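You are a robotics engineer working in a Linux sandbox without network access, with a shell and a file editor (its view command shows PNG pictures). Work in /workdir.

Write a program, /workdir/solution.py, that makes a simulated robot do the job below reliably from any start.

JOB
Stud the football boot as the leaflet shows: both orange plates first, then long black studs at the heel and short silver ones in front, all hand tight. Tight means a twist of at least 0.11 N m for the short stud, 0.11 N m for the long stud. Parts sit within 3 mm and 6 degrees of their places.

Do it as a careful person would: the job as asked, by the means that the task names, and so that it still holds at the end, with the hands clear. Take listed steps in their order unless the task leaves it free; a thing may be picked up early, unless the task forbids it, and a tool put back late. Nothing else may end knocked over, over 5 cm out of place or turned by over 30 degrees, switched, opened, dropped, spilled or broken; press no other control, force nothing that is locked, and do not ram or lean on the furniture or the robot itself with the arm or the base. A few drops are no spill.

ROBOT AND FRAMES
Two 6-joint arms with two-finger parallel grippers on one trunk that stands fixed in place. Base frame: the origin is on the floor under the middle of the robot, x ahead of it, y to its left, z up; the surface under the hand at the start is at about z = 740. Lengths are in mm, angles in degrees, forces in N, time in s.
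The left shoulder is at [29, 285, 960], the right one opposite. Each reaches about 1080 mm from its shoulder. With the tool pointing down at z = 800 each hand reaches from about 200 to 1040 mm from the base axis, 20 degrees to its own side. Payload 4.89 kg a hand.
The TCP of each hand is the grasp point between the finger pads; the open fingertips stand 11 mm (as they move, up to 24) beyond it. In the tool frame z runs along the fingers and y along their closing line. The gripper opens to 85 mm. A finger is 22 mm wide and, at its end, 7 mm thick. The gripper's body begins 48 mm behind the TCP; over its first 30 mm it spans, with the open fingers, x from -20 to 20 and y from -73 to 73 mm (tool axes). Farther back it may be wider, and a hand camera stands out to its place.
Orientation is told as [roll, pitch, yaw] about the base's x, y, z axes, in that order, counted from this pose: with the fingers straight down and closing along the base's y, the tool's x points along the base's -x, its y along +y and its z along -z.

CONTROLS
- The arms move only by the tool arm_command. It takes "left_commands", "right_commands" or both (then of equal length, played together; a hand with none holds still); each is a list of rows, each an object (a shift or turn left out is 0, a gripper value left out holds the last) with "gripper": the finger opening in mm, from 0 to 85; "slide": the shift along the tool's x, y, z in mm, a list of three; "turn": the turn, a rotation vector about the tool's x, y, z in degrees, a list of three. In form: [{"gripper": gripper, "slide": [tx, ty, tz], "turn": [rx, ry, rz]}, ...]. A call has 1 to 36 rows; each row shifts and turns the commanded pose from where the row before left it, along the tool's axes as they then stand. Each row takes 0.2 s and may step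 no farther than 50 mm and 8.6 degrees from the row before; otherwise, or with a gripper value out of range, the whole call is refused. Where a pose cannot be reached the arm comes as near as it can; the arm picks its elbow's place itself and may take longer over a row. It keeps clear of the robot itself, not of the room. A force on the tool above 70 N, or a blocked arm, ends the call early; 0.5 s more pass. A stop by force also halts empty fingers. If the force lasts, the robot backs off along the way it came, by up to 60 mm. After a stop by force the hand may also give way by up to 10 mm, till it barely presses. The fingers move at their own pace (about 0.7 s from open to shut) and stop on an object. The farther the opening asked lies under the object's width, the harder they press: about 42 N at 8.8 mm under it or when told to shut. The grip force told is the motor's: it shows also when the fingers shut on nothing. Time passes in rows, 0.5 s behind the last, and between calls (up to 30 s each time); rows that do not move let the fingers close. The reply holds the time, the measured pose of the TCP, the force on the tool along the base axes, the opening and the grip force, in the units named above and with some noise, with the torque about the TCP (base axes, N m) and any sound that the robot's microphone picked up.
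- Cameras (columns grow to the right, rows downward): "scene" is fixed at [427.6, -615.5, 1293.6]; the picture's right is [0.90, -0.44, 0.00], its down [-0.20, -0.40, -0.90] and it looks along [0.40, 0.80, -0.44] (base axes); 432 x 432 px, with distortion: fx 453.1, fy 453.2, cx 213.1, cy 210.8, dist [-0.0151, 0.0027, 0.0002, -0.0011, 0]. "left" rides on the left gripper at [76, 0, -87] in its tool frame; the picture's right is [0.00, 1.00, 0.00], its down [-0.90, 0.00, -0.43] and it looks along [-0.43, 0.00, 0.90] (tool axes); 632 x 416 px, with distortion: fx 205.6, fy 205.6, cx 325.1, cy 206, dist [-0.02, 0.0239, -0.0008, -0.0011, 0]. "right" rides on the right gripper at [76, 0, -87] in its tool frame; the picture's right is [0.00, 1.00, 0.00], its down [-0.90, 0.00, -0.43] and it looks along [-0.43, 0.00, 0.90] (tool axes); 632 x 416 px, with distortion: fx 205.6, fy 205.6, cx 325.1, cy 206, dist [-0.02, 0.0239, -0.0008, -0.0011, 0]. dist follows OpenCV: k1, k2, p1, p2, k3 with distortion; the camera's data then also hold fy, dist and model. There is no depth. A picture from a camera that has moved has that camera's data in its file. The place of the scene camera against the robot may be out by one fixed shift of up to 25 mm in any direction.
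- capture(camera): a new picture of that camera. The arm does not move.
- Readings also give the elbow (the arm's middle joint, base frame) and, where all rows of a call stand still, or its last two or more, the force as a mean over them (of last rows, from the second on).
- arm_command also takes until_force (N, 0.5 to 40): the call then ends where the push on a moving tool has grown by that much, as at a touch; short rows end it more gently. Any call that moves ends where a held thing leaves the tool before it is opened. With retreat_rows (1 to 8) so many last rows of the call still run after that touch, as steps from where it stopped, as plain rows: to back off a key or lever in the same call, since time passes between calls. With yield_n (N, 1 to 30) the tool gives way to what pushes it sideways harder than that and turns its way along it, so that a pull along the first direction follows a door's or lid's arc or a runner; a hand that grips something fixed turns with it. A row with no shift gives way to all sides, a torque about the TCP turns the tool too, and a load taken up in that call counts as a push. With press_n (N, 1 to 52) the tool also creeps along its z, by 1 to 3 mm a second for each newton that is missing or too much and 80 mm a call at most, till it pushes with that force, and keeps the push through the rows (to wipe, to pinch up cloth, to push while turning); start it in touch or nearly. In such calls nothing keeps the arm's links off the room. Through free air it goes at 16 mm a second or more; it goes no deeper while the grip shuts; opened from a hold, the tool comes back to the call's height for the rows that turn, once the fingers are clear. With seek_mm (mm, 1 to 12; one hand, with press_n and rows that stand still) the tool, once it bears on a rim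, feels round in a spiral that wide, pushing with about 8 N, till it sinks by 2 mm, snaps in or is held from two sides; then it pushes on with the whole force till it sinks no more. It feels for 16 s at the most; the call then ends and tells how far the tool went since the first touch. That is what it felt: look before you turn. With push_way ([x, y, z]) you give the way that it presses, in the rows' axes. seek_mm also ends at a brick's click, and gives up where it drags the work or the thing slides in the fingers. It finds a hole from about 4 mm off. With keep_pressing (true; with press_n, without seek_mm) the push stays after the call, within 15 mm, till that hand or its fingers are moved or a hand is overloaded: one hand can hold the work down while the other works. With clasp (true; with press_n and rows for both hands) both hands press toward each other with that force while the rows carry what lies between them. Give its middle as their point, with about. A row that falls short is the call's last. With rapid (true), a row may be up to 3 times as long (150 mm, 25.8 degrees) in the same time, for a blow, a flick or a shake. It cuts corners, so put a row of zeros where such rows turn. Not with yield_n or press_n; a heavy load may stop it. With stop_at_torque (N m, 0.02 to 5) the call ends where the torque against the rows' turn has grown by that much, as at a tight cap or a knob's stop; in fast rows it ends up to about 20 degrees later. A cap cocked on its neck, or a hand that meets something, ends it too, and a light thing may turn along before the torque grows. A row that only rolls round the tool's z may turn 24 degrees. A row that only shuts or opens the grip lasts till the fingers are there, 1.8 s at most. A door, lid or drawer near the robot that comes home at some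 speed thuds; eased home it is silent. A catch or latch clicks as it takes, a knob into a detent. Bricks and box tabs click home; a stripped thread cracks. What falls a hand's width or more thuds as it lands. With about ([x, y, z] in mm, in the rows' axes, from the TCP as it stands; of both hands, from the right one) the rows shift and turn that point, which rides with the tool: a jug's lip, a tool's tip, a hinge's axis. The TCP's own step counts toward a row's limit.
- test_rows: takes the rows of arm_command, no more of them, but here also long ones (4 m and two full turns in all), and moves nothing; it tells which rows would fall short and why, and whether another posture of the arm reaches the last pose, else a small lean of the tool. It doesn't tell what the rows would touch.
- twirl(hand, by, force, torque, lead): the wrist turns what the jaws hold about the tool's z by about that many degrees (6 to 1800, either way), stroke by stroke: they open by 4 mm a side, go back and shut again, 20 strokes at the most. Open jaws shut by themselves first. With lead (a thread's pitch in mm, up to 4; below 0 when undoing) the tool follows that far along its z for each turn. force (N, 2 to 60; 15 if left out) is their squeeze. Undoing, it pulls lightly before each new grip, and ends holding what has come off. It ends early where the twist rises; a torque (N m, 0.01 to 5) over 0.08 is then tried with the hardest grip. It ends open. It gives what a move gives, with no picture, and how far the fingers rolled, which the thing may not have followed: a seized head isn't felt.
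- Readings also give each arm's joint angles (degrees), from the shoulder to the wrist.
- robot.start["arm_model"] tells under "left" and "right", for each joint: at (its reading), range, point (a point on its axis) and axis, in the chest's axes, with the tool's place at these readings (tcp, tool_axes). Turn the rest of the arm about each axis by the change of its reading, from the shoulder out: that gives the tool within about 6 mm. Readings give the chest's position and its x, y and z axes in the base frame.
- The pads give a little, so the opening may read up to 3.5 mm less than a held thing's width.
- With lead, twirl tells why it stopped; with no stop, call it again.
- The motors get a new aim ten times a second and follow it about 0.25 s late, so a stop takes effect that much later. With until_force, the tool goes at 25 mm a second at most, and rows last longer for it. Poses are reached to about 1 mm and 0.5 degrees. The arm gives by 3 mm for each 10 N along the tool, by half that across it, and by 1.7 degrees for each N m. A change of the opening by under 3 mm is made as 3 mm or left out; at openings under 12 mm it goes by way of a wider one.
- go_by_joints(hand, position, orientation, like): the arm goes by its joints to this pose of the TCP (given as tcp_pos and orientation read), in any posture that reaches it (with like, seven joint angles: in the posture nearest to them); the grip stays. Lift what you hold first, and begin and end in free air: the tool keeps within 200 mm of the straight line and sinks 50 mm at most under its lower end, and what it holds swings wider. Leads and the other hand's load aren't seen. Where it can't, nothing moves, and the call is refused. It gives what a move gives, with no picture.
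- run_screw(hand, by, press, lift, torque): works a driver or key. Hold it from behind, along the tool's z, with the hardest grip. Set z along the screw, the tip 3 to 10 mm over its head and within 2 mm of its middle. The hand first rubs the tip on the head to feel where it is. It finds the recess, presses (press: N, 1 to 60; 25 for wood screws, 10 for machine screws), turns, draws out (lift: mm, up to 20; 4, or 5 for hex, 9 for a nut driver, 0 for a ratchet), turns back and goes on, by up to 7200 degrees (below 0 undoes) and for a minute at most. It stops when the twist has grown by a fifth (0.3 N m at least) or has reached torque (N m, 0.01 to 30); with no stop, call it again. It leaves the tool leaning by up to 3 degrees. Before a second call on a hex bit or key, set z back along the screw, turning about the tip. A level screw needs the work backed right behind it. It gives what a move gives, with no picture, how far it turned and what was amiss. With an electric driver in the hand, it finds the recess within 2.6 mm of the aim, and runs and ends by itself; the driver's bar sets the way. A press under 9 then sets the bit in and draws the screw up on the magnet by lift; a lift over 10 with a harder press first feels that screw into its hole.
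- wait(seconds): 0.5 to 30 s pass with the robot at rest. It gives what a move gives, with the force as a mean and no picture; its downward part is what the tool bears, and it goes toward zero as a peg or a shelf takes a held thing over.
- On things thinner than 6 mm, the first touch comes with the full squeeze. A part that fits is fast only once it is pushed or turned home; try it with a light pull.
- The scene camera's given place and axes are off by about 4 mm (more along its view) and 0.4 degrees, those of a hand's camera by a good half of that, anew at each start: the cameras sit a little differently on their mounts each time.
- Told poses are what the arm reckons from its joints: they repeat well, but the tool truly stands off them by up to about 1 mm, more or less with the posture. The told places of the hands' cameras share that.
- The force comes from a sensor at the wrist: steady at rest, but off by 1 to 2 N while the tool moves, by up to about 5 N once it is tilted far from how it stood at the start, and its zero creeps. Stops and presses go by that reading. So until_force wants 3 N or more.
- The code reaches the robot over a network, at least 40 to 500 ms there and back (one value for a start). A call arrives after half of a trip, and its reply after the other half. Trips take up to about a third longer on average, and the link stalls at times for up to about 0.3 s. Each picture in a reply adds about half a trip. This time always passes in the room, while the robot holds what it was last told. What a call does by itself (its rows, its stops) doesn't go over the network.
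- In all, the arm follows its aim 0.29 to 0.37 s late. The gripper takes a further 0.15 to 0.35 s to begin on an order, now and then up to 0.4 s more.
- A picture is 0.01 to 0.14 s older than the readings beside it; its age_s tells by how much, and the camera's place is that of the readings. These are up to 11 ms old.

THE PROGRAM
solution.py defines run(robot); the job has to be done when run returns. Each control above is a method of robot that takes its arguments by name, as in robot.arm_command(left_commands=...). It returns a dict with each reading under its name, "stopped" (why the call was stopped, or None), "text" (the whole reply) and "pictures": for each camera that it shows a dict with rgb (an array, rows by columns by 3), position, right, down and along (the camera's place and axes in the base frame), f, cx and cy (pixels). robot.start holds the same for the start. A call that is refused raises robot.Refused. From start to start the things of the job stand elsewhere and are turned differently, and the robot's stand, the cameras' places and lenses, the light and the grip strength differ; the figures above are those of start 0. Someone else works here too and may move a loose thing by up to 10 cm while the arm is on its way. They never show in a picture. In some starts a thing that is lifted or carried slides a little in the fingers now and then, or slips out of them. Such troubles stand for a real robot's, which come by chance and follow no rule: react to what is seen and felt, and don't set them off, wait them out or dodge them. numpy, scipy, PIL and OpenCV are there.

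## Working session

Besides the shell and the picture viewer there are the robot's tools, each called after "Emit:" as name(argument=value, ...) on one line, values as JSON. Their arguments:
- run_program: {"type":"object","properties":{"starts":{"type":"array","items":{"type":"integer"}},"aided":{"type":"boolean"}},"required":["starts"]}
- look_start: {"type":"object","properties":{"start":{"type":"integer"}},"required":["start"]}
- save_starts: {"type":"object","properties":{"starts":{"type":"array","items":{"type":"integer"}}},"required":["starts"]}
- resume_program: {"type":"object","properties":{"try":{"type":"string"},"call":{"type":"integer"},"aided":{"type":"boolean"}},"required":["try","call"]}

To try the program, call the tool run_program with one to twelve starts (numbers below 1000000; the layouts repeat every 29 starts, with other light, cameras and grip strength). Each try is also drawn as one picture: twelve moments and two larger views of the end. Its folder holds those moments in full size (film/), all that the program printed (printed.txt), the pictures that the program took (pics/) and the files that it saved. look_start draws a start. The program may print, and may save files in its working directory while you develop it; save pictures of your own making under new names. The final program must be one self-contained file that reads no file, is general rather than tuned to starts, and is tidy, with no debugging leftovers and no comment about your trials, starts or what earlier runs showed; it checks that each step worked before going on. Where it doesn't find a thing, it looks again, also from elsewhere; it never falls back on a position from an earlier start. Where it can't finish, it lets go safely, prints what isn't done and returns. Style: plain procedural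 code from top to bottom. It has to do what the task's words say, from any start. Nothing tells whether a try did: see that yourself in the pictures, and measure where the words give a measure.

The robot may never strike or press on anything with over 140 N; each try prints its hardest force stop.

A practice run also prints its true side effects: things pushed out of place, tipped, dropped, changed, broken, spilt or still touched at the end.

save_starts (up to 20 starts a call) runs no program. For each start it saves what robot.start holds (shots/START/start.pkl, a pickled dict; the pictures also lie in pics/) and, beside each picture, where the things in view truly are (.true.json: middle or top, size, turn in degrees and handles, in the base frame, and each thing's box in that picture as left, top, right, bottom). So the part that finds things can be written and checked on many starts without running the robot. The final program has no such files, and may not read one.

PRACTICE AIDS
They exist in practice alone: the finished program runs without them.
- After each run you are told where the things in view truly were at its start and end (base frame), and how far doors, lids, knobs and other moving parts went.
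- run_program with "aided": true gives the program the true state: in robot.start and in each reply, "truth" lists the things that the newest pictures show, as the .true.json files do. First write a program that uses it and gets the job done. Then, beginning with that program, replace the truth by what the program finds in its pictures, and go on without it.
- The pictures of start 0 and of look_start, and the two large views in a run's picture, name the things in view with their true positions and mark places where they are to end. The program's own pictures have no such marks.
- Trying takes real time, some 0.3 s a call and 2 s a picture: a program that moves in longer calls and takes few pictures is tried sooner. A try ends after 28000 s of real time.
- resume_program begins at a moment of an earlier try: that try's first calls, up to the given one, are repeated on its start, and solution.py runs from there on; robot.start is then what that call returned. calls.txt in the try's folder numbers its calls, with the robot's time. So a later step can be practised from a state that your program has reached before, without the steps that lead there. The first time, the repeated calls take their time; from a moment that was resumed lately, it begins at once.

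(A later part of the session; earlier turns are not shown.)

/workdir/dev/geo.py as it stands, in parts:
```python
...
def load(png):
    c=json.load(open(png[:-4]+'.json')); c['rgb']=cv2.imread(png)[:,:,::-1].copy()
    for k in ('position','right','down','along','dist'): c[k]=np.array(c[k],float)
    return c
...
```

```bash
cd /workdir; cat src/30_vision.py src/90_run.py; cat dev/t1.py dev/lib0.py dev/m.py; cat v/truth.txt | head -80
```

```text
# ---------------------------------------------------------------- pictures

def as_view(picture, hand):
    """A hand camera's picture with its corrected place, its colours balanced, and the hand's pose."""
    axes = measured_axes(hand)
    return {"rgb": picture["rgb"].astype(np.float32) * STATE["white"][hand] + 4,
            "position": picture["position"] + axes @ STATE["camera_shift"][hand],
            "axes": np.array([picture["right"], picture["down"], picture["along"]]),
            "focal": np.array([picture["f"], picture.get("fy", picture["f"])]),
            "centre": np.array([picture["cx"], picture["cy"]]),
            "dist": np.array(picture.get("dist", np.zeros(5)), float),
            "hand": hand, "tcp": reading(hand, "tcp_pos"), "tool": axes,
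            "opening": float(reading(hand, "finger_gap"))}


def look(hand):
    return as_view(STATE["robot"].capture(camera=hand)["pictures"][hand], hand)


def project(view, points):
    local = (points - view["position"]) @ view["axes"].T
    depth = np.maximum(local[..., 2], 5.0)
    x, y = np.clip(local[..., 0] / depth, -2.5, 2.5), np.clip(local[..., 1] / depth, -2.5, 2.5)
    k1, k2, p1, p2, k3 = view["dist"]
    r = x * x + y * y
    radial = 1 + r * (k1 + r * (k2 + r * k3))
    return np.stack([x * radial + 2 * p1 * x * y + p2 * (r + 2 * x * x),
                     y * radial + p1 * (r + 2 * y * y) + 2 * p2 * x * y], -1) * view["focal"] + view["centre"]


def on_level(view, pixels, z):
    """Where the rays of these pixels meet the height z."""
    matrix = np.vstack([np.column_stack([np.diag(view["focal"]), view["centre"]]), [0, 0, 1]])
    flat = cv2.undistortPoints(np.array(pixels, float).reshape(-1, 1, 2), matrix, view["dist"])[:, 0]
    rays = at_height(flat, 1.0) @ view["axes"]
    return view["position"] + rays * ((z - view["position"][2]) / np.minimum(rays[:, 2:], -0.05))


def sample(image, pixels):
    if image.ndim == 3:
        return np.stack([sample(image[..., k], pixels) for k in range(image.shape[2])], -1)
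    return map_coordinates(image, [pixels[..., 1], pixels[..., 0]], order=1, cval=0.0)


def blur(image, sigma):
    return cv2.GaussianBlur(image, (0, 0), sigma)


def cover(view, mask, points):
    """Clear the mask where the convex hull of the points shows."""
    cv2.fillConvexPoly(mask, cv2.convexHull(project(view, points).round().astype(np.int32)), 0)


def past_hand(view):
    """1 where the camera sees past its own hand."""
    mask = np.ones(view["rgb"].shape[:2], np.float32)
    for corners in box_corners(hand_boxes(view["opening"])[:5]):
        for side in (1, -1):
            cover(view, mask, view["tcp"] + (corners * [1, side, 1]) @ view["tool"].T)
    return cv2.erode(mask, np.ones((3, 3), np.uint8))


def calibrate_camera(hand, picture):
    """Find how far the camera sits off its told place, from the pale rims of the open fingers."""
    view = as_view(picture, hand)
    inner, outer = view["opening"] / 2 + 1.7, view["opening"] / 2 + 6.9
    back, front = fingertip(view["opening"]) - 37.2, fingertip(view["opening"]) - 2.7
    edges = [(y, z, out, 0) for z in np.linspace(back + 3, front - 4, 10) for y, out in ((inner, -0.6), (outer, 0.6))]
    edges += [(y, back, 0, -0.6) for y in np.linspace(inner + 1, outer - 1, 6)]
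    edges += [(y, front, 0, 1.0) for y in np.linspace(inner + 1, outer - 1, 3)]
    points = np.array([[11, side * y, z] for y, z, _, _ in edges for side in (1, -1)])
    normals = np.array([[0, side * dy, dz] for _, _, dy, dz in edges for side in (1, -1)])
    light = np.sqrt(blur(view["rgb"].mean(2), 0.6))

    def score(shifts):
        pale, dark = (sample(light, project(view, view["tcp"] + (p - shifts[:, None]) @ view["tool"].T))
                      for p in (points - normals, points + normals))
        return np.clip(pale - dark, -1, 1.5).mean(1)

    shift, quality = climb(score, [0, 0, 0], [1, 1, 1], reach=9, rounds=6)
    STATE["camera_shift"][hand] += shift
    return quality > 0.6


# ---------------------------------------------------------------- finding the boot

def brass_spots(view):
    """Pixel centres of small yellow spots on a pale ground."""
    rgb = view["rgb"]
    yellow = blur(np.log(rgb[..., 1] / rgb[..., 2]), 0.7)
    ground = cv2.medianBlur(np.clip(rgb, 1, 255).astype(np.uint8), 41).astype(np.float32)
    extra = yellow - np.log(ground[..., 1] / ground[..., 2])
    pale = (ground.min(2) > 0.6 * ground.max(2)) & (ground.min(2) > 70)
    mask = cv2.morphologyEx(((extra > 0.3) & pale).astype(np.uint8), cv2.MORPH_CLOSE, np.ones((3, 3), np.uint8))
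    outlines = cv2.findContours(mask, cv2.RETR_EXTERNAL, cv2.CHAIN_APPROX_NONE)[0]
    moments = [cv2.moments(cv2.convexHull(outline)) for outline in outlines]
    return np.array([[m["m10"] / m["m00"], m["m01"] / m["m00"]] for m in moments if 4 < m["m00"] < 900]).reshape(-1, 2)


def match_pattern(pattern, spots, tolerance):
    """The frame [x, y, 0, yaw] that lays the most points of a flat pattern on spots, and their number."""
    frames = []
    for i, j in itertools.permutations(range(len(spots)), 2):
        for a, b in itertools.combinations(range(len(pattern)), 2):
            seen, known = spots[j, :2] - spots[i, :2], pattern[b] - pattern[a]
            if abs(np.hypot(*seen) - np.hypot(*known)) < tolerance:
                yaw = wrap(bearing(seen) - bearing(known))
                middle = placed(at_height((pattern[[a]] + pattern[[b]]) / 2, 0), [0, 0, 0, yaw])[0]
                frames.append(np.append((spots[i, :2] + spots[j, :2]) / 2 - middle[:2], [0, yaw]))
    if not frames:
        return None, 0
    misses = np.linalg.norm(placed(at_height(pattern, 0), frames)[:, :, None, :2] - spots[:, :2], axis=3).min(2)
    best = np.minimum(misses / tolerance, 1).sum(1).argmin()
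    return frames[best], int((misses[best] < tolerance).sum())


def fit_sockets(views, frame):
    """Refine the boot's frame on the outlines of its bare brass sockets."""
    rim = circle(1.0, 20)
    middles = at_height(SOCKETS, SOLE + PLATE_THICKNESS / 2)
    images = [(np.log(blur(view["rgb"][..., 2], 0.7)), past_hand(view)) for view in views]

    def score(frames):
        centres, total, count = placed(middles, frames)[:, :, None], 0, 1e-9
        for view, (blue, visible) in zip(views, images):
            slant = (centres - view["position"]) * [1, 1, 0] / (view["position"][2] - centres[..., 2:])
            outline = centres + 5.3 * rim + 1.6 * slant * np.tanh(4 * (slant * rim).sum(-1, keepdims=True))
            inside, outside = project(view, outline - 0.9 * rim), project(view, outline + 0.9 * rim)
            weight = sample(visible, project(view, placed(middles, frame)[:, None] + 9 * rim)).min(1)[:, None]
            total = total + (weight * np.tanh(sample(blue, outside) - sample(blue, inside))).sum((1, 2))
            count += weight.sum() * len(rim)
        return total / count

    return climb(score, frame, [1.2, 1.2, 0, 0.6], reach=4, rounds=6)


def find_boot(views):
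    spots = np.vstack([on_level(view, pixels, SOLE + 3) for view in views
                       for pixels in [brass_spots(view)] if len(pixels)] + [np.zeros((0, 3))])
    spots = spots[(spots[:, 0] > 400) & (np.hypot(spots[:, 0], spots[:, 1]) < 1150)]
    frame, count = match_pattern(SOCKETS, spots[:60], 5.0)
    if count < 5:
        return None
    frame, quality = fit_sockets(views, frame)
    return frame if quality > 0.2 else None


def begin(robot):
    STATE.clear()
    STATE.update(robot=robot, reply=robot.start, aim={}, aim_axes={},
                 arms={hand: arm_sizes(robot.start, hand) for hand in HANDS},
                 white={hand: np.ones(3, np.float32) for hand in HANDS},
                 camera_shift={hand: np.zeros(3) for hand in HANDS})
    for hand in HANDS:
        take_measured_as_aim(hand)
        calibrate_camera(hand, robot.start["pictures"][hand])
import sys,pickle,time; sys.path.insert(0,'dev')
import glob
exec(''.join(open(f).read() for f in sorted(glob.glob('src/*.py'))))
import geo
np.set_printoptions(precision=2,suppress=True,linewidth=170)
class R0: pass
def boot(i):
    r=R0(); r.start=pickle.load(open(f'shots/{i}/start.pkl','rb')); begin(r); return r
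def oldview(png,hand,gap=85.1):
    c=geo.load(png); s=STATE['robot'].start; c0=s['pictures'][hand]
    R=Rotation.from_euler('xyz',s[hand+'_orientation'],degrees=True).as_matrix()@DOWN_AXES
    Rt=geo.Rc(c).T@geo.Rc(c0)@R; p=c['position']-Rt@((c0['position']-s[hand+'_tcp_pos'])@R)
    STATE['reply']={hand+'_tcp_pos':p,hand+'_orientation':Rotation.from_matrix(Rt@DOWN_AXES).as_euler('xyz',degrees=True),hand+'_finger_gap':gap}
    return as_view(c,hand)
if __name__=='__main__':
    t=time.time(); boot(0); print(time.time()-t,STATE['arms'],STATE['camera_shift'],STATE['aim'])
    print(posture('right',np.array([834.9,41.1,920.7,0,0])),posture('right',np.array([810,-40,923,-157.2,0]))['roll'],posture('left',aim('left'))['roll'])
    vs=[oldview(f'runs/005_start0/pics/{n:03d}_right.png','right') for n in (3,8,11,13,15,18,20,23)]
    for v in vs:
        t=time.time(); f=find_boot([v]); print(v['tcp'],f, None if f is None else (fit_sockets([v],f)[1],placed(at_height(SOCKETS,895),f)[4]),time.time()-t)
    ims=[(v['rgb']*(.5+.5*past_hand(v)[...,None])).clip(0,255).astype(np.uint8) for v in (vs[3],oldview('runs/005_start0/pics/028_right.png','right',40.3))]
    ims=[(255*(i/255)**.6).astype(np.uint8) for i in ims]
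    geo.save('v/a.png',np.hstack(ims))
import numpy as np, cv2, pickle
from scipy.spatial.transform import Rotation as Rot
DOWN=np.diag([-1.,1.,-1.])
S={}
def rmat(rpy): return Rot.from_euler('xyz',rpy,degrees=True).as_matrix()@DOWN
def note(r):
    S['r']=r; return r
def pose(h):
    r=S['r']; return np.array(r[h+'_tcp_pos'],float), rmat(r[h+'_orientation'])
def rows_to(p,R,p1,R1,step=40,turn=8,grip=None):
    rv=Rot.from_matrix(R.T@R1).as_rotvec(degrees=True)
    n=int(max(1,np.ceil(np.linalg.norm(p1-p)/step),np.ceil(np.linalg.norm(rv)/turn)))
    out=[];dR=Rot.from_rotvec(rv/n,degrees=True).as_matrix()
    for i in range(n):
        row={'slide':(R.T@(p1-p)/n).tolist(),'turn':(rv/n).tolist()}
        if grip is not None: row['gripper']=grip
        out.append(row);R=R@dR
    return out
def go(robot,h,p1,rpy,step=40,grip=None,**kw):
    p,R=pose(h); R1=rmat(rpy) if np.ndim(rpy)==1 else rpy
    rows=rows_to(p,R,np.array(p1,float),R1,step,grip=grip)
    for i in range(0,len(rows),36):
        r=note(robot.arm_command(**{h+'_commands':rows[i:i+36]},**kw))
    show(h,'go %s'%np.round(p1,1))
    return r
def show(h,tag=''):
    r=S['r']; print(tag,'| t',r['t'],h,r[h+'_tcp_pos'],r[h+'_orientation'],'F',r[h+'_ft_force'],'T',r[h+'_ft_torque'],'gap',r[h+'_finger_gap'],r[h+'_grasp_force'],'stop',r['stopped'],list(r.get('pictures',{})))
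def snap(robot,c):
    r=robot.capture(camera=c); return r
def extra(r):
    print('   >>',' | '.join(l for l in r['text'].split('\n') if not l.startswith(('left_','right_','chest','t:'))))
def grip(robot,h,g):
    note(robot.arm_command(**{h+'_commands':[{'gripper':g}]})); return S['r']
def tru(robot,cam,name,near=None):
    r=robot.capture(camera=cam)
    for t in r['truth']:
        if name in t['name'] and (near is None or np.linalg.norm(np.array(t['centre'])-near)<40): print('   truth',{k:v for k,v in t.items() if k not in('box','size')})
import sys,cv2,numpy as np
# usage: m.py out scale cols files...
out,sc,cols=sys.argv[1],float(sys.argv[2]),int(sys.argv[3])
ims=[]
for f in sys.argv[4:]:
    box=None
    if ':' in f: f,b=f.split(':'); box=list(map(int,b.split(',')))
    im=cv2.imread(f)
    if box: im=im[box[1]:box[3],box[0]:box[2]]
    im=cv2.resize(im,None,fx=sc,fy=sc,interpolation=cv2.INTER_CUBIC if sc>=1 else cv2.INTER_AREA)
    cv2.putText(im,f.split('/')[-1][:-4],(3,14),0,.45,(0,255,255),1); ims.append(im)
H=max(i.shape[0] for i in ims);W=max(i.shape[1] for i in ims)
ims=[cv2.copyMakeBorder(i,0,H-i.shape[0],0,W-i.shape[1],0) for i in ims]
while len(ims)%cols: ims.append(np.zeros_like(ims[0]))
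cv2.imwrite(out,np.vstack([np.hstack(ims[j:j+cols]) for j in range(0,len(ims),cols)]))
0 [533.2, 174.1, 1136.5] [569.1, -201.9, 1126.9] [ 427.6 -615.5 1293.6]
     forefoot plate [739.0, 244.0, 768.0] [90.0, 83.0, 16.0] -87.0 0 [760.0, 776.0]
     heel plate [842.0, 251.0, 762.0] [44.0, 66.0, 5.0] -87.0 0 [760.0, 765.0]
     long stud [736.0, -110.0, 768.0] [19.0, 19.0, 24.0] -101.0 0 [756.0, 780.0]
     long stud [779.0, -169.0, 768.0] [19.0, 19.0, 24.0] -101.0 0 [756.0, 780.0]
     short stud [727.0, -159.0, 765.0] [19.0, 19.0, 19.0] -101.0 0 [756.0, 775.0]
     short stud [746.0, -61.0, 765.0] [19.0, 19.0, 19.0] -101.0 0 [756.0, 775.0]
     short stud [789.0, -120.0, 765.0] [19.0, 19.0, 19.0] -101.0 0 [756.0, 775.0]
     short stud [897.0, -141.0, 750.0] [19.0, 19.0, 19.0] 120.0 0 [740.0, 759.0]
     stud holder [763.0, -115.0, 750.0] [150.0, 100.0, 20.0] -101.0 0 [740.0, 760.0]
1 [543.6, 393.1, 1116.8] [546.7, -122.3, 1100.0] [ 335.6  958.2 1194.5]
     forefoot plate [812.0, 530.0, 768.0] [90.0, 83.0, 16.0] -107.0 0 [760.0, 776.0]
     heel plate [911.0, 501.0, 762.0] [44.0, 66.0, 5.0] -107.0 0 [760.0, 765.0]
     long stud [726.0, 27.0, 768.0] [19.0, 19.0, 24.0] -72.0 0 [756.0, 780.0]
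     long stud [793.0, -4.0, 768.0] [19.0, 19.0, 24.0] -72.0 0 [756.0, 780.0]
     short stud [711.0, 75.0, 765.0] [19.0, 19.0, 19.0] -72.0 0 [756.0, 775.0]
     short stud [741.0, -20.0, 765.0] [19.0, 19.0, 19.0] -72.0 0 [756.0, 775.0]
     short stud [778.0, 44.0, 765.0] [19.0, 19.0, 19.0] -72.0 0 [756.0, 775.0]
     short stud [907.0, 110.0, 750.0] [19.0, 19.0, 19.0] 22.0 0 [740.0, 759.0]
     stud holder [752.0, 35.0, 750.0] [150.0, 100.0, 20.0] -72.0 0 [740.0, 760.0]
2 [628.5, 394.3, 1099.3] [513.1, -224.7, 1164.8] [ 120.9 -487.1 1141.5]
     forefoot plate [797.0, 382.0, 768.0] [90.0, 83.0, 16.0] -67.0 0 [760.0, 776.0]
     heel plate [891.0, 423.0, 762.0] [44.0, 66.0, 5.0] -67.0 0 [760.0, 765.0]
     long stud [763.0, -103.0, 768.0] [19.0, 19.0, 24.0] -59.0 0 [756.0, 780.0]
     long stud [835.0, -118.0, 768.0] [19.0, 19.0, 24.0] -59.0 0 [756.0, 780.0]
     plate rest [838.0, 400.0, 750.0] [110.0, 200.0, 20.0] -67.0 0 [740.0, 760.0]
     short stud [737.0, -60.0, 765.0] [19.0, 19.0, 19.0] -59.0 0 [756.0, 775.0]
     short stud [789.0, -146.0, 765.0] [19.0, 19.0, 19.0] -59.0 0 [756.0, 775.0]
     short stud [809.0, -75.0, 765.0] [19.0, 19.0, 19.0] -59.0 0 [756.0, 775.0]
     short stud [841.0, 4.0, 749.0] [19.0, 19.0, 19.0] 120.0 97 [737.0, 761.0]
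3 [578.5, 169.6, 1092.5] [561.2, -237.2, 1105.4] [ 300.1 -602.3 1282.9]
     forefoot plate [715.0, 213.0, 768.0] [90.0, 83.0, 16.0] -64.0 0 [760.0, 776.0]
     heel plate [807.0, 259.0, 762.0] [44.0, 66.0, 5.0] -64.0 0 [760.0, 765.0]
     long stud [748.0, -173.0, 768.0] [19.0, 19.0, 24.0] -118.0 0 [756.0, 780.0]
     long stud [821.0, -268.0, 748.0] [19.0, 19.0, 24.0] -164.0 100 [735.0, 761.0]
     plate rest [755.0, 233.0, 750.0] [110.0, 200.0, 20.0] -64.0 0 [740.0, 760.0]
     short stud [724.0, -217.0, 765.0] [19.0, 19.0, 19.0] -118.0 0 [756.0, 775.0]
     short stud [772.0, -128.0, 765.0] [19.0, 19.0, 19.0] -118.0 0 [756.0, 775.0]
     short stud [796.0, -198.0, 765.0] [19.0, 19.0, 19.0] -118.0 0 [756.0, 775.0]
     short stud [819.0, -154.0, 765.0] [19.0, 19.0, 19.0] -118.0 0 [756.0, 775.0]
     stud holder [772.0, -185.0, 750.0] [150.0, 100.0, 20.0] -118.0 0 [740.0, 760.0]
4 [543.9, 135.6, 1153.8] [676.6, -398.4, 1081.7] [ 205.6 -572.5 1250.3]
     forefoot plate [828.0, 276.0, 768.0] [90.0, 83.0, 16.0] -53.0 0 [760.0, 776.0]
     heel plate [909.0, 339.0, 762.0] [44.0, 66.0, 5.0] -53.0 0 [760.0, 765.0]
     long stud [830.0, -226.0, 768.0] [19.0, 19.0, 24.0] -114.0 0 [756.0, 780.0]
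     long stud [859.0, -294.0, 768.0] [19.0, 19.0, 24.0] -114.0 0 [756.0, 780.0]
     short stud [810.0, -272.0, 765.0] [19.0, 19.0, 19.0] -114.0 0 [756.0, 775.0]
     short stud [851.0, -180.0, 765.0] [19.0, 19.0, 19.0] -114.0 0 [756.0, 775.0]
     short stud [880.0, -248.0, 765.0] [19.0, 19.0, 19.0] -114.0 0 [756.0, 775.0]
     short stud [965.0, -229.0, 749.0] [19.0, 19.0, 19.0] 69.0 97 [735.0, 763.0]
     stud holder [855.0, -237.0, 750.0] [150.0, 100.0, 20.0] -114.0 0 [740.0, 760.0]
5 [523.6, 200.6, 1136.9] [592.7, -282.6, 1108.5] [ 214.7 -633.1 1186.3]
     forefoot plate [737.0, 297.0, 768.0] [90.0, 83.0, 16.0] -67.0 0 [760.0, 776.0]
     heel plate [831.0, 338.0, 762.0] [44.0, 66.0, 5.0] -67.0 0 [760.0, 765.0]
     long stud [692.0, -228.0, 768.0] [19.0, 19.0, 24.0] -127.0 0 [756.0, 780.0]
     long stud [706.0, -300.0, 768.0] [19.0, 19.0, 24.0] -127.0 0 [756.0, 780.0]
     short stud [663.0, -268.0, 765.0] [19.0, 19.0, 19.0] -127.0 0 [756.0, 775.0]
     short stud [722.0, -188.0, 765.0] [19.0, 19.0, 19.0] -127.0 0 [756.0, 775.0]
     short stud [736.0, -260.0, 765.0] [19.0, 19.0, 19.0] -127.0 0 [756.0, 775.0]
     short stud [896.0, -131.0, 750.0] [19.0, 19.0, 19.0] -5.0 0 [740.0, 759.0]
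     stud holder [714.0, -244.0, 750.0] [150.0, 100.0, 20.0] -127.0 0 [740.0, 760.0]
6 [545.1, 130.9, 1127.2] [571.9, -279.8, 1148.2] [ 213.8 -628.6 1178.4]
     forefoot plate [681.0, 284.0, 768.0] [90.0, 83.0, 16.0] -105.0 0 [760.0, 776.0]
     heel plate [781.0, 259.0, 762.0] [44.0, 66.0, 5.0] -105.0 0 [760.0, 765.0]
     long stud [787.0, -268.0, 768.0] [19.0, 19.0, 24.0] -71.0 0 [756.0, 780.0]
     long stud [854.0, -298.0, 768.0] [19.0, 19.0, 24.0] -71.0 0 [756.0, 780.0]
     plate rest [725.0, 274.0, 750.0] [110.0, 200.0, 20.0] -105.0 0 [740.0, 760.0]
     short stud [771.0, -221.0, 765.0] [19.0, 19.0, 19.0] -71.0 0 [756.0, 775.0]
     short stud [803.0, -316.0, 765.0] [19.0, 19.0, 19.0] -71.0 0 [756.0, 775.0]
     short stud [838.0, -251.0, 765.0] [19.0, 19.0, 19.0] -71.0 0 [756.0, 775.0]
     short stud [904.0, -110.0, 750.0] [19.0, 19.0, 19.0] -8.0 0 [740.0, 759.0]
7 [536.0, 163.4, 1154.3] [538.4, -336.0, 1077.1] [  -9.4  893.4 1409.3]
     forefoot plate [815.0, 283.0, 768.0] [90.0, 83.0, 16.0] -60.0 0 [760.0, 776.0]
     heel plate [903.0, 335.0, 762.0] [44.0, 66.0, 5.0] -60.0 0 [760.0, 765.0]
     long stud [669.0, -242.0, 768.0] [19.0, 19.0, 24.0] -82.0 0 [756.0, 780.0]
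     long stud [729.0, -284.0, 768.0] [19.0, 19.0, 24.0] -82.0 0 [756.0, 780.0]
     short stud [662.0, -192.0, 765.0] [19.0, 19.0, 19.0] -82.0 0 [756.0, 775.0]
     short stud [676.0, -292.0, 765.0] [19.0, 19.0, 19.0] -82.0 0 [756.0, 775.0]
     short stud [723.0, -235.0, 765.0] [19.0, 19.0, 19.0] -82.0 0 [756.0, 775.0]
     short stud [781.0, -168.0, 749.0] [19.0, 19.0, 19.0] 105.0 97 [735.0, 763.0]
```

```bash
cd /workdir; cat v/truth.txt | tail -n +81 | awk '{ if ($1 ~ /^[0-9]+$/) print $1; else print $0}' | grep -v "\[756.0" | sed 's/\[19.0, 19.0, 19.0\]//; s/\.0//g' | grep -v -e "plate rest" -e "heel plate"; cat dev/geo.py; python3 -c "
import pickle;b=pickle.load(open('dev/boots.pkl','rb'));print(type(b));
import numpy as np
for k in b: print(k,np.round(np.array(b[k]),0).tolist() if not isinstance(b[k],dict) else b[k])" | head -40
```

```text
     stud holder [696, -238, 750] [150, 100, 20] -82 0 [740, 760]
8
     forefoot plate [765, 297, 768] [90, 83, 16] -129 0 [760, 776]
     short stud [865, -186, 750]  139 0 [740, 759]
9
     forefoot plate [701, 270, 768] [90, 83, 16] -90 0 [760, 776]
10
     forefoot plate [725, 183, 768] [90, 83, 16] -62 0 [760, 776]
11
     forefoot plate [718, 148, 768] [90, 83, 16] -84 0 [760, 776]
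     long stud [880, -309, 751] [19, 19, 24] -33 29 [735, 768]
     stud holder [818, -277, 750] [150, 100, 20] -87 0 [740, 760]
12
     forefoot plate [744, 488, 768] [90, 83, 16] -89 0 [760, 776]
     short stud [907, 106, 750]  16 0 [740, 759]
13
     forefoot plate [677, 328, 768] [90, 83, 16] -58 0 [760, 776]
     short stud [907, -130, 750]  -101 0 [740, 759]
     stud holder [833, -186, 750] [150, 100, 20] -98 0 [740, 760]
14
     forefoot plate [811, 275, 768] [90, 83, 16] -70 0 [760, 776]
     short stud [778, -145, 750]  140 0 [740, 759]
15
     short stud [902, 36, 750]  135 0 [740, 759]
     stud holder [763, -86, 750] [150, 100, 20] -90 0 [740, 760]
16
     forefoot plate [789, 261, 768] [90, 83, 16] -82 0 [760, 776]
17
     forefoot plate [707, 316, 768] [90, 83, 16] -115 0 [760, 776]
     short stud [906, -111, 749]  -149 97 [737, 761]
     stud holder [797, -112, 750] [150, 100, 20] -117 0 [740, 760]
18
     forefoot plate [729, 305, 768] [90, 83, 16] -106 0 [760, 776]
     short stud [843, -187, 750]  -165 0 [740, 759]
     stud holder [769, -243, 750] [150, 100, 20] -99 0 [740, 760]
19
     forefoot plate [781, 266, 768] [90, 83, 16] -69 0 [760, 776]
     short stud [767, -80, 750]  -90 0 [740, 759]
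     stud holder [781, -182, 750] [150, 100, 20] -54 0 [740, 760]
20
     forefoot plate [683, 234, 768] [90, 83, 16] -113 0 [760, 776]
     stud holder [727, -279, 750] [150, 100, 20] -122 0 [740, 760]
21
     forefoot plate [729, 417, 768] [90, 83, 16] -96 0 [760, 776]
     short stud [905, -3, 750]  153 0 [740, 759]
     stud holder [697, -41, 750] [150, 100, 20] -72 0 [740, 760]
22
     forefoot plate [797, 260, 768] [90, 83, 16] -84 0 [760, 776]
     short stud [867, -181, 750]  -145 0 [740, 759]
     stud holder [747, -253, 750] [150, 100, 20] -74 0 [740, 760]
23
     forefoot plate [679, 292, 768] [90, 83, 16] -66 0 [760, 776]
24
     forefoot plate [813, 174, 768] [90, 83, 16] -66 0 [760, 776]
25
     forefoot plate [799, 499, 768] [90, 83, 16] -87 0 [760, 776]
     short stud [897, 107, 750]  -22 0 [740, 759]
     stud holder [752, -20, 750] [150, 100, 20] -68 0 [740, 760]
26
     forefoot plate [750, 287, 768] [90, 83, 16] -54 0 [760, 776]
     short stud [748, -121, 750]  -177 0 [740, 759]
     stud holder [728, -216, 750] [150, 100, 20] -64 0 [740, 760]
27
     forefoot plate [688, 270, 768] [90, 83, 16] -98 0 [760, 776]
     stud holder [733, -243, 750] [150, 100, 20] -79 0 [740, 760]
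28
     forefoot plate [667, 265, 768] [90, 83, 16] -103 0 [760, 776]
     short stud [843, -179, 750]  -135 0 [740, 759]
     stud holder [775, -243, 750] [150, 100, 20] -94 0 [740, 760]
import numpy as np, cv2, json, pickle
def load(png):
    c=json.load(open(png[:-4]+'.json')); c['rgb']=cv2.imread(png)[:,:,::-1].copy()
    for k in ('position','right','down','along','dist'): c[k]=np.array(c[k],float)
    return c
def K(c): return np.array([[c['f'],0,c['cx']],[0,c['fy'],c['cy']],[0,0,1.]])
def Rc(c): return np.array([c['right'],c['down'],c['along']],float)
def rays(c,uv):
    n=cv2.undistortPoints(np.array(uv,float).reshape(-1,1,2),K(c),np.array(c['dist'],float)).reshape(-1,2)
    d=np.c_[n,np.ones(len(n))]@Rc(c)
    return d/np.linalg.norm(d,axis=1,keepdims=True)
def onz(c,uv,z):
    d=rays(c,uv); p=np.array(c['position'],float)
    return p+d*((z-p[2])/d[:,2])[:,None]
def proj(c,P):
    q=(np.array(P,float).reshape(-1,3)-c['position'])@Rc(c).T
    return cv2.projectPoints(q,np.zeros(3),np.zeros(3),K(c),np.array(c['dist'],float))[0].reshape(-1,2)
def tri(obs):
    A=np.zeros((3,3));b=np.zeros(3)
    for c,uv in obs:
        d=rays(c,[uv])[0];M=np.eye(3)-np.outer(d,d);A+=M;b+=M@c['position']
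    return np.linalg.solve(A,b)
def zoom(img,box,s,grid=10):
    x0,y0,x1,y1=box
    o=cv2.resize(img[y0:y1,x0:x1],None,fx=s,fy=s,interpolation=cv2.INTER_CUBIC)
    if grid:
        for x in range((x0//grid+1)*grid,x1,grid):
            X=int((x-x0+.5)*s); cv2.line(o,(X,0),(X,6),(255,255,0),1); 
            if x%(2*grid)==0: cv2.putText(o,str(x),(X-10,18),0,.35,(255,255,0),1)
        for y in range((y0//grid+1)*grid,y1,grid):
            Y=int((y-y0+.5)*s); cv2.line(o,(0,Y),(6,Y),(255,255,0),1)
            if y%(2*grid)==0: cv2.putText(o,str(y),(8,Y+4),0,.35,(255,255,0),1)
    return o
def save(p,img): cv2.imwrite(p,img[:,:,::-1])
<class 'dict'>
0 [[822.0, 131.0], [862.0, 130.0], [812.0, 16.0], [866.0, 15.0], [812.0, -42.0], [858.0, -43.0]]
1 [[822.0, 344.0], [862.0, 343.0], [812.0, 230.0], [866.0, 228.0], [813.0, 171.0], [859.0, 170.0]]
2 [[855.0, 233.0], [895.0, 233.0], [848.0, 118.0], [902.0, 118.0], [850.0, 60.0], [896.0, 60.0]]
3 [[860.0, 95.0], [900.0, 94.0], [851.0, -20.0], [905.0, -21.0], [853.0, -78.0], [899.0, -79.0]]
4 [[819.0, 134.0], [859.0, 133.0], [809.0, 19.0], [863.0, 18.0], [810.0, -39.0], [856.0, -40.0]]
5 [[825.0, 140.0], [865.0, 139.0], [815.0, 25.0], [869.0, 24.0], [816.0, -33.0], [862.0, -34.0]]
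6 [[826.0, 129.0], [866.0, 128.0], [817.0, 15.0], [871.0, 13.0], [817.0, -43.0], [863.0, -45.0]]
7 [[822.0, 131.0], [862.0, 130.0], [813.0, 16.0], [867.0, 15.0], [814.0, -42.0], [860.0, -43.0]]
8 [[782.0, 103.0], [822.0, 104.0], [775.0, -12.0], [829.0, -11.0], [778.0, -70.0], [824.0, -69.0]]
9 [[811.0, 125.0], [851.0, 124.0], [802.0, 10.0], [856.0, 9.0], [803.0, -48.0], [849.0, -49.0]]
10 [[755.0, 148.0], [795.0, 151.0], [755.0, 33.0], [809.0, 36.0], [760.0, -25.0], [806.0, -22.0]]
11 [[844.0, 6.0], [884.0, 5.0], [836.0, -109.0], [890.0, -110.0], [837.0, -167.0], [883.0, -168.0]]
12 [[819.0, 345.0], [859.0, 344.0], [811.0, 230.0], [865.0, 229.0], [812.0, 172.0], [858.0, 171.0]]
13 [[819.0, 205.0], [859.0, 205.0], [811.0, 90.0], [865.0, 90.0], [812.0, 32.0], [858.0, 32.0]]
14 [[809.0, 303.0], [849.0, 305.0], [809.0, 187.0], [863.0, 191.0], [814.0, 130.0], [860.0, 132.0]]
15 [[824.0, 280.0], [864.0, 280.0], [816.0, 165.0], [870.0, 165.0], [817.0, 107.0], [863.0, 107.0]]
16 [[839.0, 191.0], [879.0, 190.0], [829.0, 76.0], [883.0, 75.0], [829.0, 18.0], [875.0, 17.0]]
17 [[863.0, 163.0], [903.0, 163.0], [855.0, 48.0], [909.0, 47.0], [856.0, -10.0], [902.0, -10.0]]
18 [[819.0, 136.0], [859.0, 136.0], [810.0, 22.0], [863.0, 20.0], [810.0, -36.0], [856.0, -37.0]]
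19 [[850.0, 79.0], [889.0, 78.0], [841.0, -36.0], [895.0, -37.0], [842.0, -94.0], [888.0, -95.0]]
20 [[819.0, 67.0], [859.0, 67.0], [812.0, -48.0], [866.0, -48.0], [813.0, -106.0], [859.0, -106.0]]
21 [[821.0, 272.0], [861.0, 271.0], [812.0, 157.0], [866.0, 156.0], [814.0, 99.0], [860.0, 98.0]]
22 [[787.0, 104.0], [827.0, 103.0], [779.0, -11.0], [833.0, -12.0], [780.0, -69.0], [826.0, -70.0]]
23 [[790.0, 157.0], [830.0, 157.0], [783.0, 42.0], [837.0, 42.0], [784.0, -16.0], [830.0, -16.0]]
24 [[826.0, 65.0], [866.0, 63.0], [815.0, -50.0], [869.0, -52.0], [814.0, -108.0], [860.0, -110.0]]
25 [[818.0, 343.0], [858.0, 343.0], [808.0, 229.0], [862.0, 227.0], [809.0, 171.0], [855.0, 170.0]]
26 [[822.0, 137.0], [862.0, 136.0], [812.0, 23.0], [866.0, 21.0], [813.0, -35.0], [859.0, -37.0]]
27 [[785.0, 104.0], [825.0, 104.0], [777.0, -11.0], [831.0, -12.0], [779.0, -69.0], [825.0, -69.0]]
28 [[819.0, 135.0], [859.0, 134.0], [811.0, 20.0], [865.0, 19.0], [813.0, -38.0], [859.0, -39.0]]
```

View /workdir/start0/pics/000_scene.png

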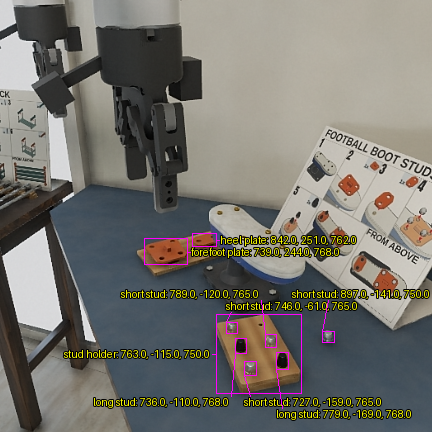

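```bash
cd /workdir; ls runs/006_start29/pics runs/006_start29; python3 dev/m.py v/a.png 1 2 $(ls runs/006_start29/pics/*_left.png | tail -1) $(ls runs/006_start29/pics/*_right.png | tail -1) $(ls runs/006_start30/pics/*_left.png | tail -1) $(ls runs/006_start30/pics/*_right.png | tail -1) $(ls runs/006_start31/pics/*_left.png | tail -1) $(ls runs/006_start31/pics/*_right.png | tail -1)
```

```text
runs/006_start29:
calls.txt
film
film.png
pics
printed.txt
solution.py
truth.json

runs/006_start29/pics:
000_left.json
000_left.png
000_right.json
000_right.png
000_scene.json
000_scene.png
002_left.json
002_left.png
004_right.json
004_right.png
```

View /workdir/v/a.png

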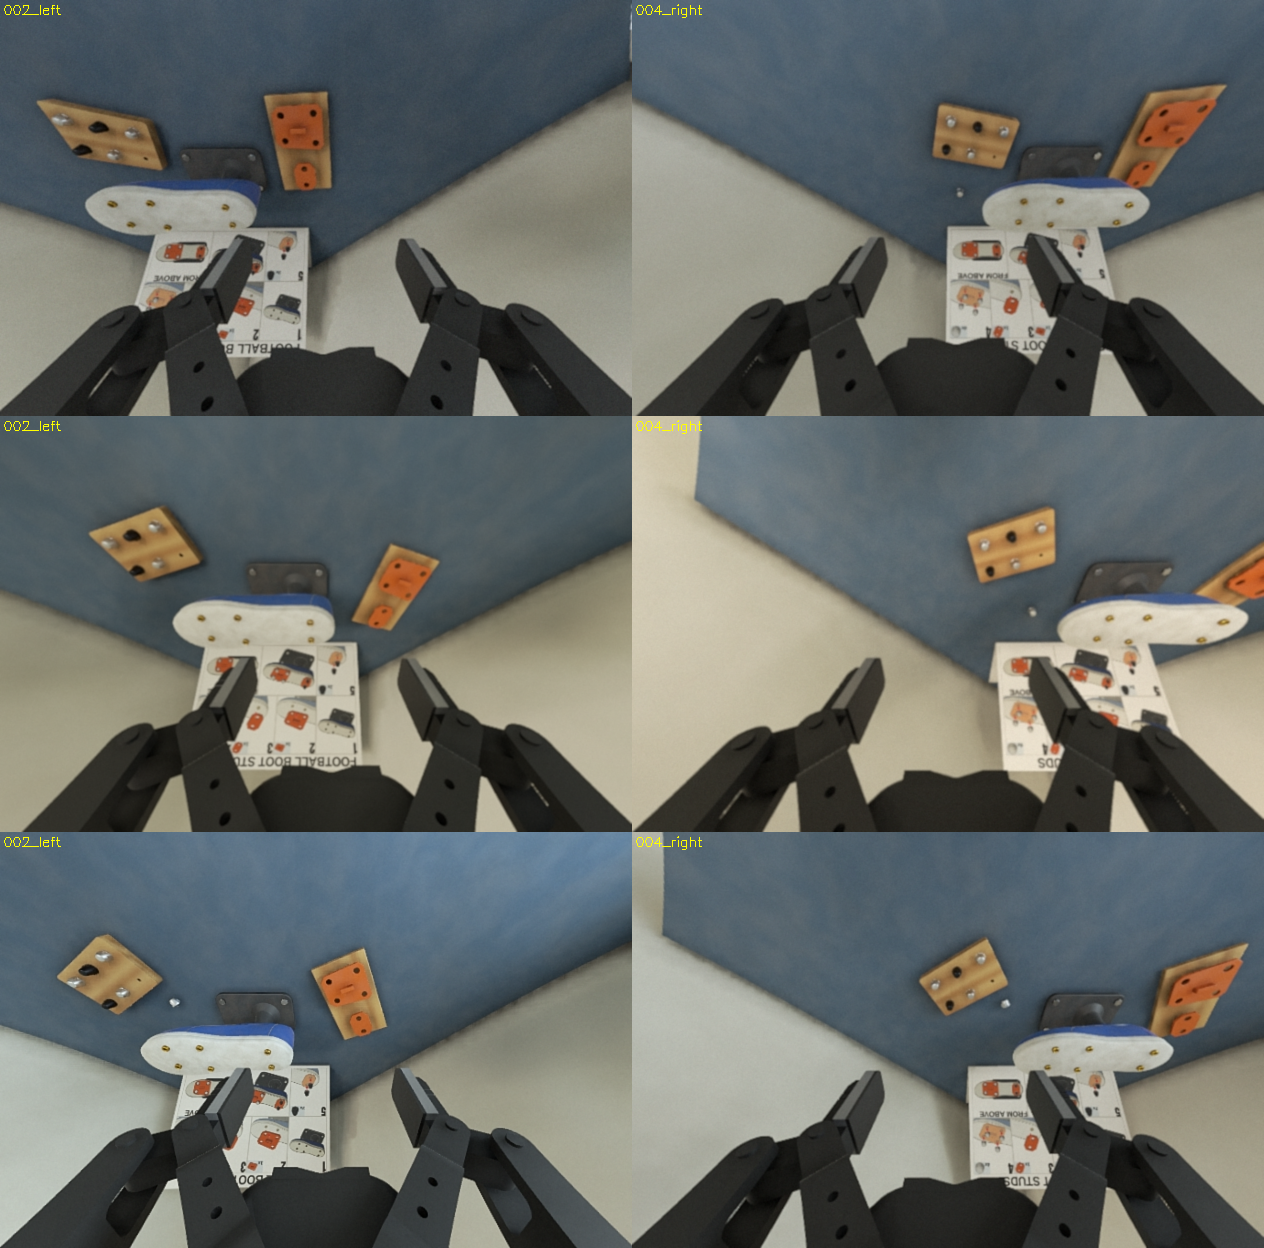

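```bash
cd /workdir; cat runs/006_start29/solution.py | tail -25; cat runs/006_start29/printed.txt | head -20; python3 -c "
import json;print(json.load(open('runs/006_start29/truth.json')))" | head -c 1500; cat runs/007_start0/solution.py | tail -60
```

```text
    out=[];dR=Rot.from_rotvec(rv/n,degrees=True).as_matrix()
    for i in range(n):
        row={'slide':(R.T@(p1-p)/n).tolist(),'turn':(rv/n).tolist()}
        if grip is not None: row['gripper']=grip
        out.append(row);R=R@dR
    return out
def go(robot,h,p1,rpy,step=40,grip=None,**kw):
    p,R=pose(h); R1=rmat(rpy) if np.ndim(rpy)==1 else rpy
    rows=rows_to(p,R,np.array(p1,float),R1,step,grip=grip)
    for i in range(0,len(rows),36):
        r=note(robot.arm_command(**{h+'_commands':rows[i:i+36]},**kw))
    show(h,'go %s'%np.round(p1,1))
    return r
def show(h,tag=''):
    r=S['r']; print(tag,'| t',r['t'],h,r[h+'_tcp_pos'],r[h+'_orientation'],'F',r[h+'_ft_force'],'T',r[h+'_ft_torque'],'gap',r[h+'_finger_gap'],r[h+'_grasp_force'],'stop',r['stopped'],list(r.get('pictures',{})))
def snap(robot,c):
    r=robot.capture(camera=c); return r
import json
def run(robot):
    note(robot.start)
    pl,pr=pose('left')[0],pose('right')[0]
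    y=(pl[1]+pr[1])/2+50
    go(robot,'left',[700,y+220,1080],[0,-15,0]); r=snap(robot,'left'); T=list(r['truth'])
    go(robot,'right',[700,y-220,1080],[0,-15,0]); r=snap(robot,'right'); T+=list(r['truth'])
    json.dump(T,open('truth.json','w'))
go [ 700.  292. 1080.] | t 1.9 left [699.4, 292.3, 1080.0] [0.0, -14.7, -0.1] F [0.4, 0.0, 0.7] T [0.01, 0.09, -0.02] gap 85.2 0.0 stop None []
go [ 700. -148. 1080.] | t 4.0 right [700.4, -147.5, 1079.9] [0.0, -14.7, 0.0] F [-0.1, -0.2, -1.2] T [0.03, -0.06, 0.0] gap 85.2 0.0 stop None []
[{'name': 'forefoot plate', 'centre': [739.0, 244.0, 768.0], 'size': [90.0, 83.0, 16.0], 'yaw': -87.0, 'tilt': 0, 'foot_top_z': [760.0, 776.0]}, {'name': 'heel plate', 'centre': [842.0, 251.0, 762.0], 'size': [44.0, 66.0, 5.0], 'yaw': -87.0, 'tilt': 0, 'foot_top_z': [760.0, 765.0]}, {'name': 'short stud', 'centre': [746.0, -61.0, 765.0], 'size': [19.0, 19.0, 19.0], 'yaw': -101.0, 'tilt': 0, 'foot_top_z': [756.0, 775.0]}, {'name': 'short stud', 'centre': [727.0, -159.0, 765.0], 'size': [19.0, 19.0, 19.0], 'yaw': -101.0, 'tilt': 0, 'foot_top_z': [756.0, 775.0]}, {'name': 'short stud', 'centre': [897.0, -141.0, 750.0], 'size': [19.0, 19.0, 19.0], 'yaw': 120.0, 'tilt': 0, 'foot_top_z': [740.0, 759.0]}, {'name': 'short stud', 'centre': [789.0, -120.0, 765.0], 'size': [19.0, 19.0, 19.0], 'yaw': -101.0, 'tilt': 0, 'foot_top_z': [756.0, 775.0]}, {'name': 'long stud', 'centre': [736.0, -110.0, 768.0], 'size': [19.0, 19.0, 24.0], 'yaw': -101.0, 'tilt': 0, 'foot_top_z': [756.0, 780.0]}, {'name': 'long stud', 'centre': [779.0, -169.0, 768.0], 'size': [19.0, 19.0, 24.0], 'yaw': -101.0, 'tilt': 0, 'foot_top_z': [756.0, 780.0]}, {'name': 'plate rest', 'centre': [784.0, 248.0, 750.0], 'size': [110.0, 200.0, 20.0], 'yaw': -87.0, 'tilt': 0, 'foot_top_z': [740.0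, 760.0]}, {'name': 'forefoot plate', 'centre': [739.0, 244.0, 768.0], 'size': [90.0, 83.0, 16.0], 'yaw': -87.0, 'tilt': 0, 'foot_top_z': [760.0, 776.0]}, {'name': 'heel plate', 'centre': [842.0, 251.0, 762.0], 'size': [44.0, 66.0, 5.0],import numpy as np, cv2, pickle
from scipy.spatial.transform import Rotation as Rot
DOWN=np.diag([-1.,1.,-1.])
S={}
def rmat(rpy): return Rot.from_euler('xyz',rpy,degrees=True).as_matrix()@DOWN
def note(r):
    S['r']=r; return r
def pose(h):
    r=S['r']; return np.array(r[h+'_tcp_pos'],float), rmat(r[h+'_orientation'])
def rows_to(p,R,p1,R1,step=40,turn=8,grip=None):
    rv=Rot.from_matrix(R.T@R1).as_rotvec(degrees=True)
    n=int(max(1,np.ceil(np.linalg.norm(p1-p)/step),np.ceil(np.linalg.norm(rv)/turn)))
    out=[];dR=Rot.from_rotvec(rv/n,degrees=True).as_matrix()
    for i in range(n):
        row={'slide':(R.T@(p1-p)/n).tolist(),'turn':(rv/n).tolist()}
        if grip is not None: row['gripper']=grip
        out.append(row);R=R@dR
    return out
def go(robot,h,p1,rpy,step=40,grip=None,**kw):
    p,R=pose(h); R1=rmat(rpy) if np.ndim(rpy)==1 else rpy
    rows=rows_to(p,R,np.array(p1,float),R1,step,grip=grip)
    for i in range(0,len(rows),36):
        r=note(robot.arm_command(**{h+'_commands':rows[i:i+36]},**kw))
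    show(h,'go %s'%np.round(p1,1))
    return r
def show(h,tag=''):
    r=S['r']; print(tag,'| t',r['t'],h,r[h+'_tcp_pos'],r[h+'_orientation'],'F',r[h+'_ft_force'],'T',r[h+'_ft_torque'],'gap',r[h+'_finger_gap'],r[h+'_grasp_force'],'stop',r['stopped'],list(r.get('pictures',{})))
def snap(robot,c):
    r=robot.capture(camera=c); return r
def extra(r):
    print('   >>',' | '.join(l for l in r['text'].split('\n') if not l.startswith(('left_','right_','chest','t:'))))
def grip(robot,h,g):
    note(robot.arm_command(**{h+'_commands':[{'gripper':g}]})); return S['r']
def tru(robot,cam,name,near=None):
    r=robot.capture(camera=cam)
    for t in r['truth']:
        if name in t['name'] and (near is None or np.linalg.norm(np.array(t['centre'])-near)<40): print('   truth',{k:v for k,v in t.items() if k not in('box','size')})
def run(robot):
    note(robot.start); h='right'
    go(robot,'left',[533,350,1136],[0,0,0])
    go(robot,h,[727,-159,830],[0,0,0],grip=30)
    for z in (796,794,792,790,788,786):
        go(robot,h,[727,-159,z],[0,0,0],step=10,grip=30); grip(robot,h,0); show(h,'  shut'); grip(robot,h,30)
    grip(robot,h,24)
    go(robot,h,[727,-159,770],[0,0,0],step=2,until_force=4)
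    go(robot,h,[727,-159,787],[0,0,0],step=5); grip(robot,h,0); show(h,'  shut')
    go(robot,h,[727,-159,960],[0,0,0],step=30)
    go(robot,h,[810.7,-39.2,960],[0,0,0],step=30)
    go(robot,h,[810.7,-39.2,930],[0,0,0],step=10); snap(robot,h)
    r=go(robot,h,[810.7,-39.2,900],[0,0,0],step=2,until_force=4); extra(r); tru(robot,h,'stud',[810,-39,900])
    for i in range(6):
        r=note(robot.twirl(hand=h,by=360,force=15,torque=0.15,lead=1.0)); show(h,'twirl'); extra(r); tru(robot,h,'stud',[810,-39,900])
```

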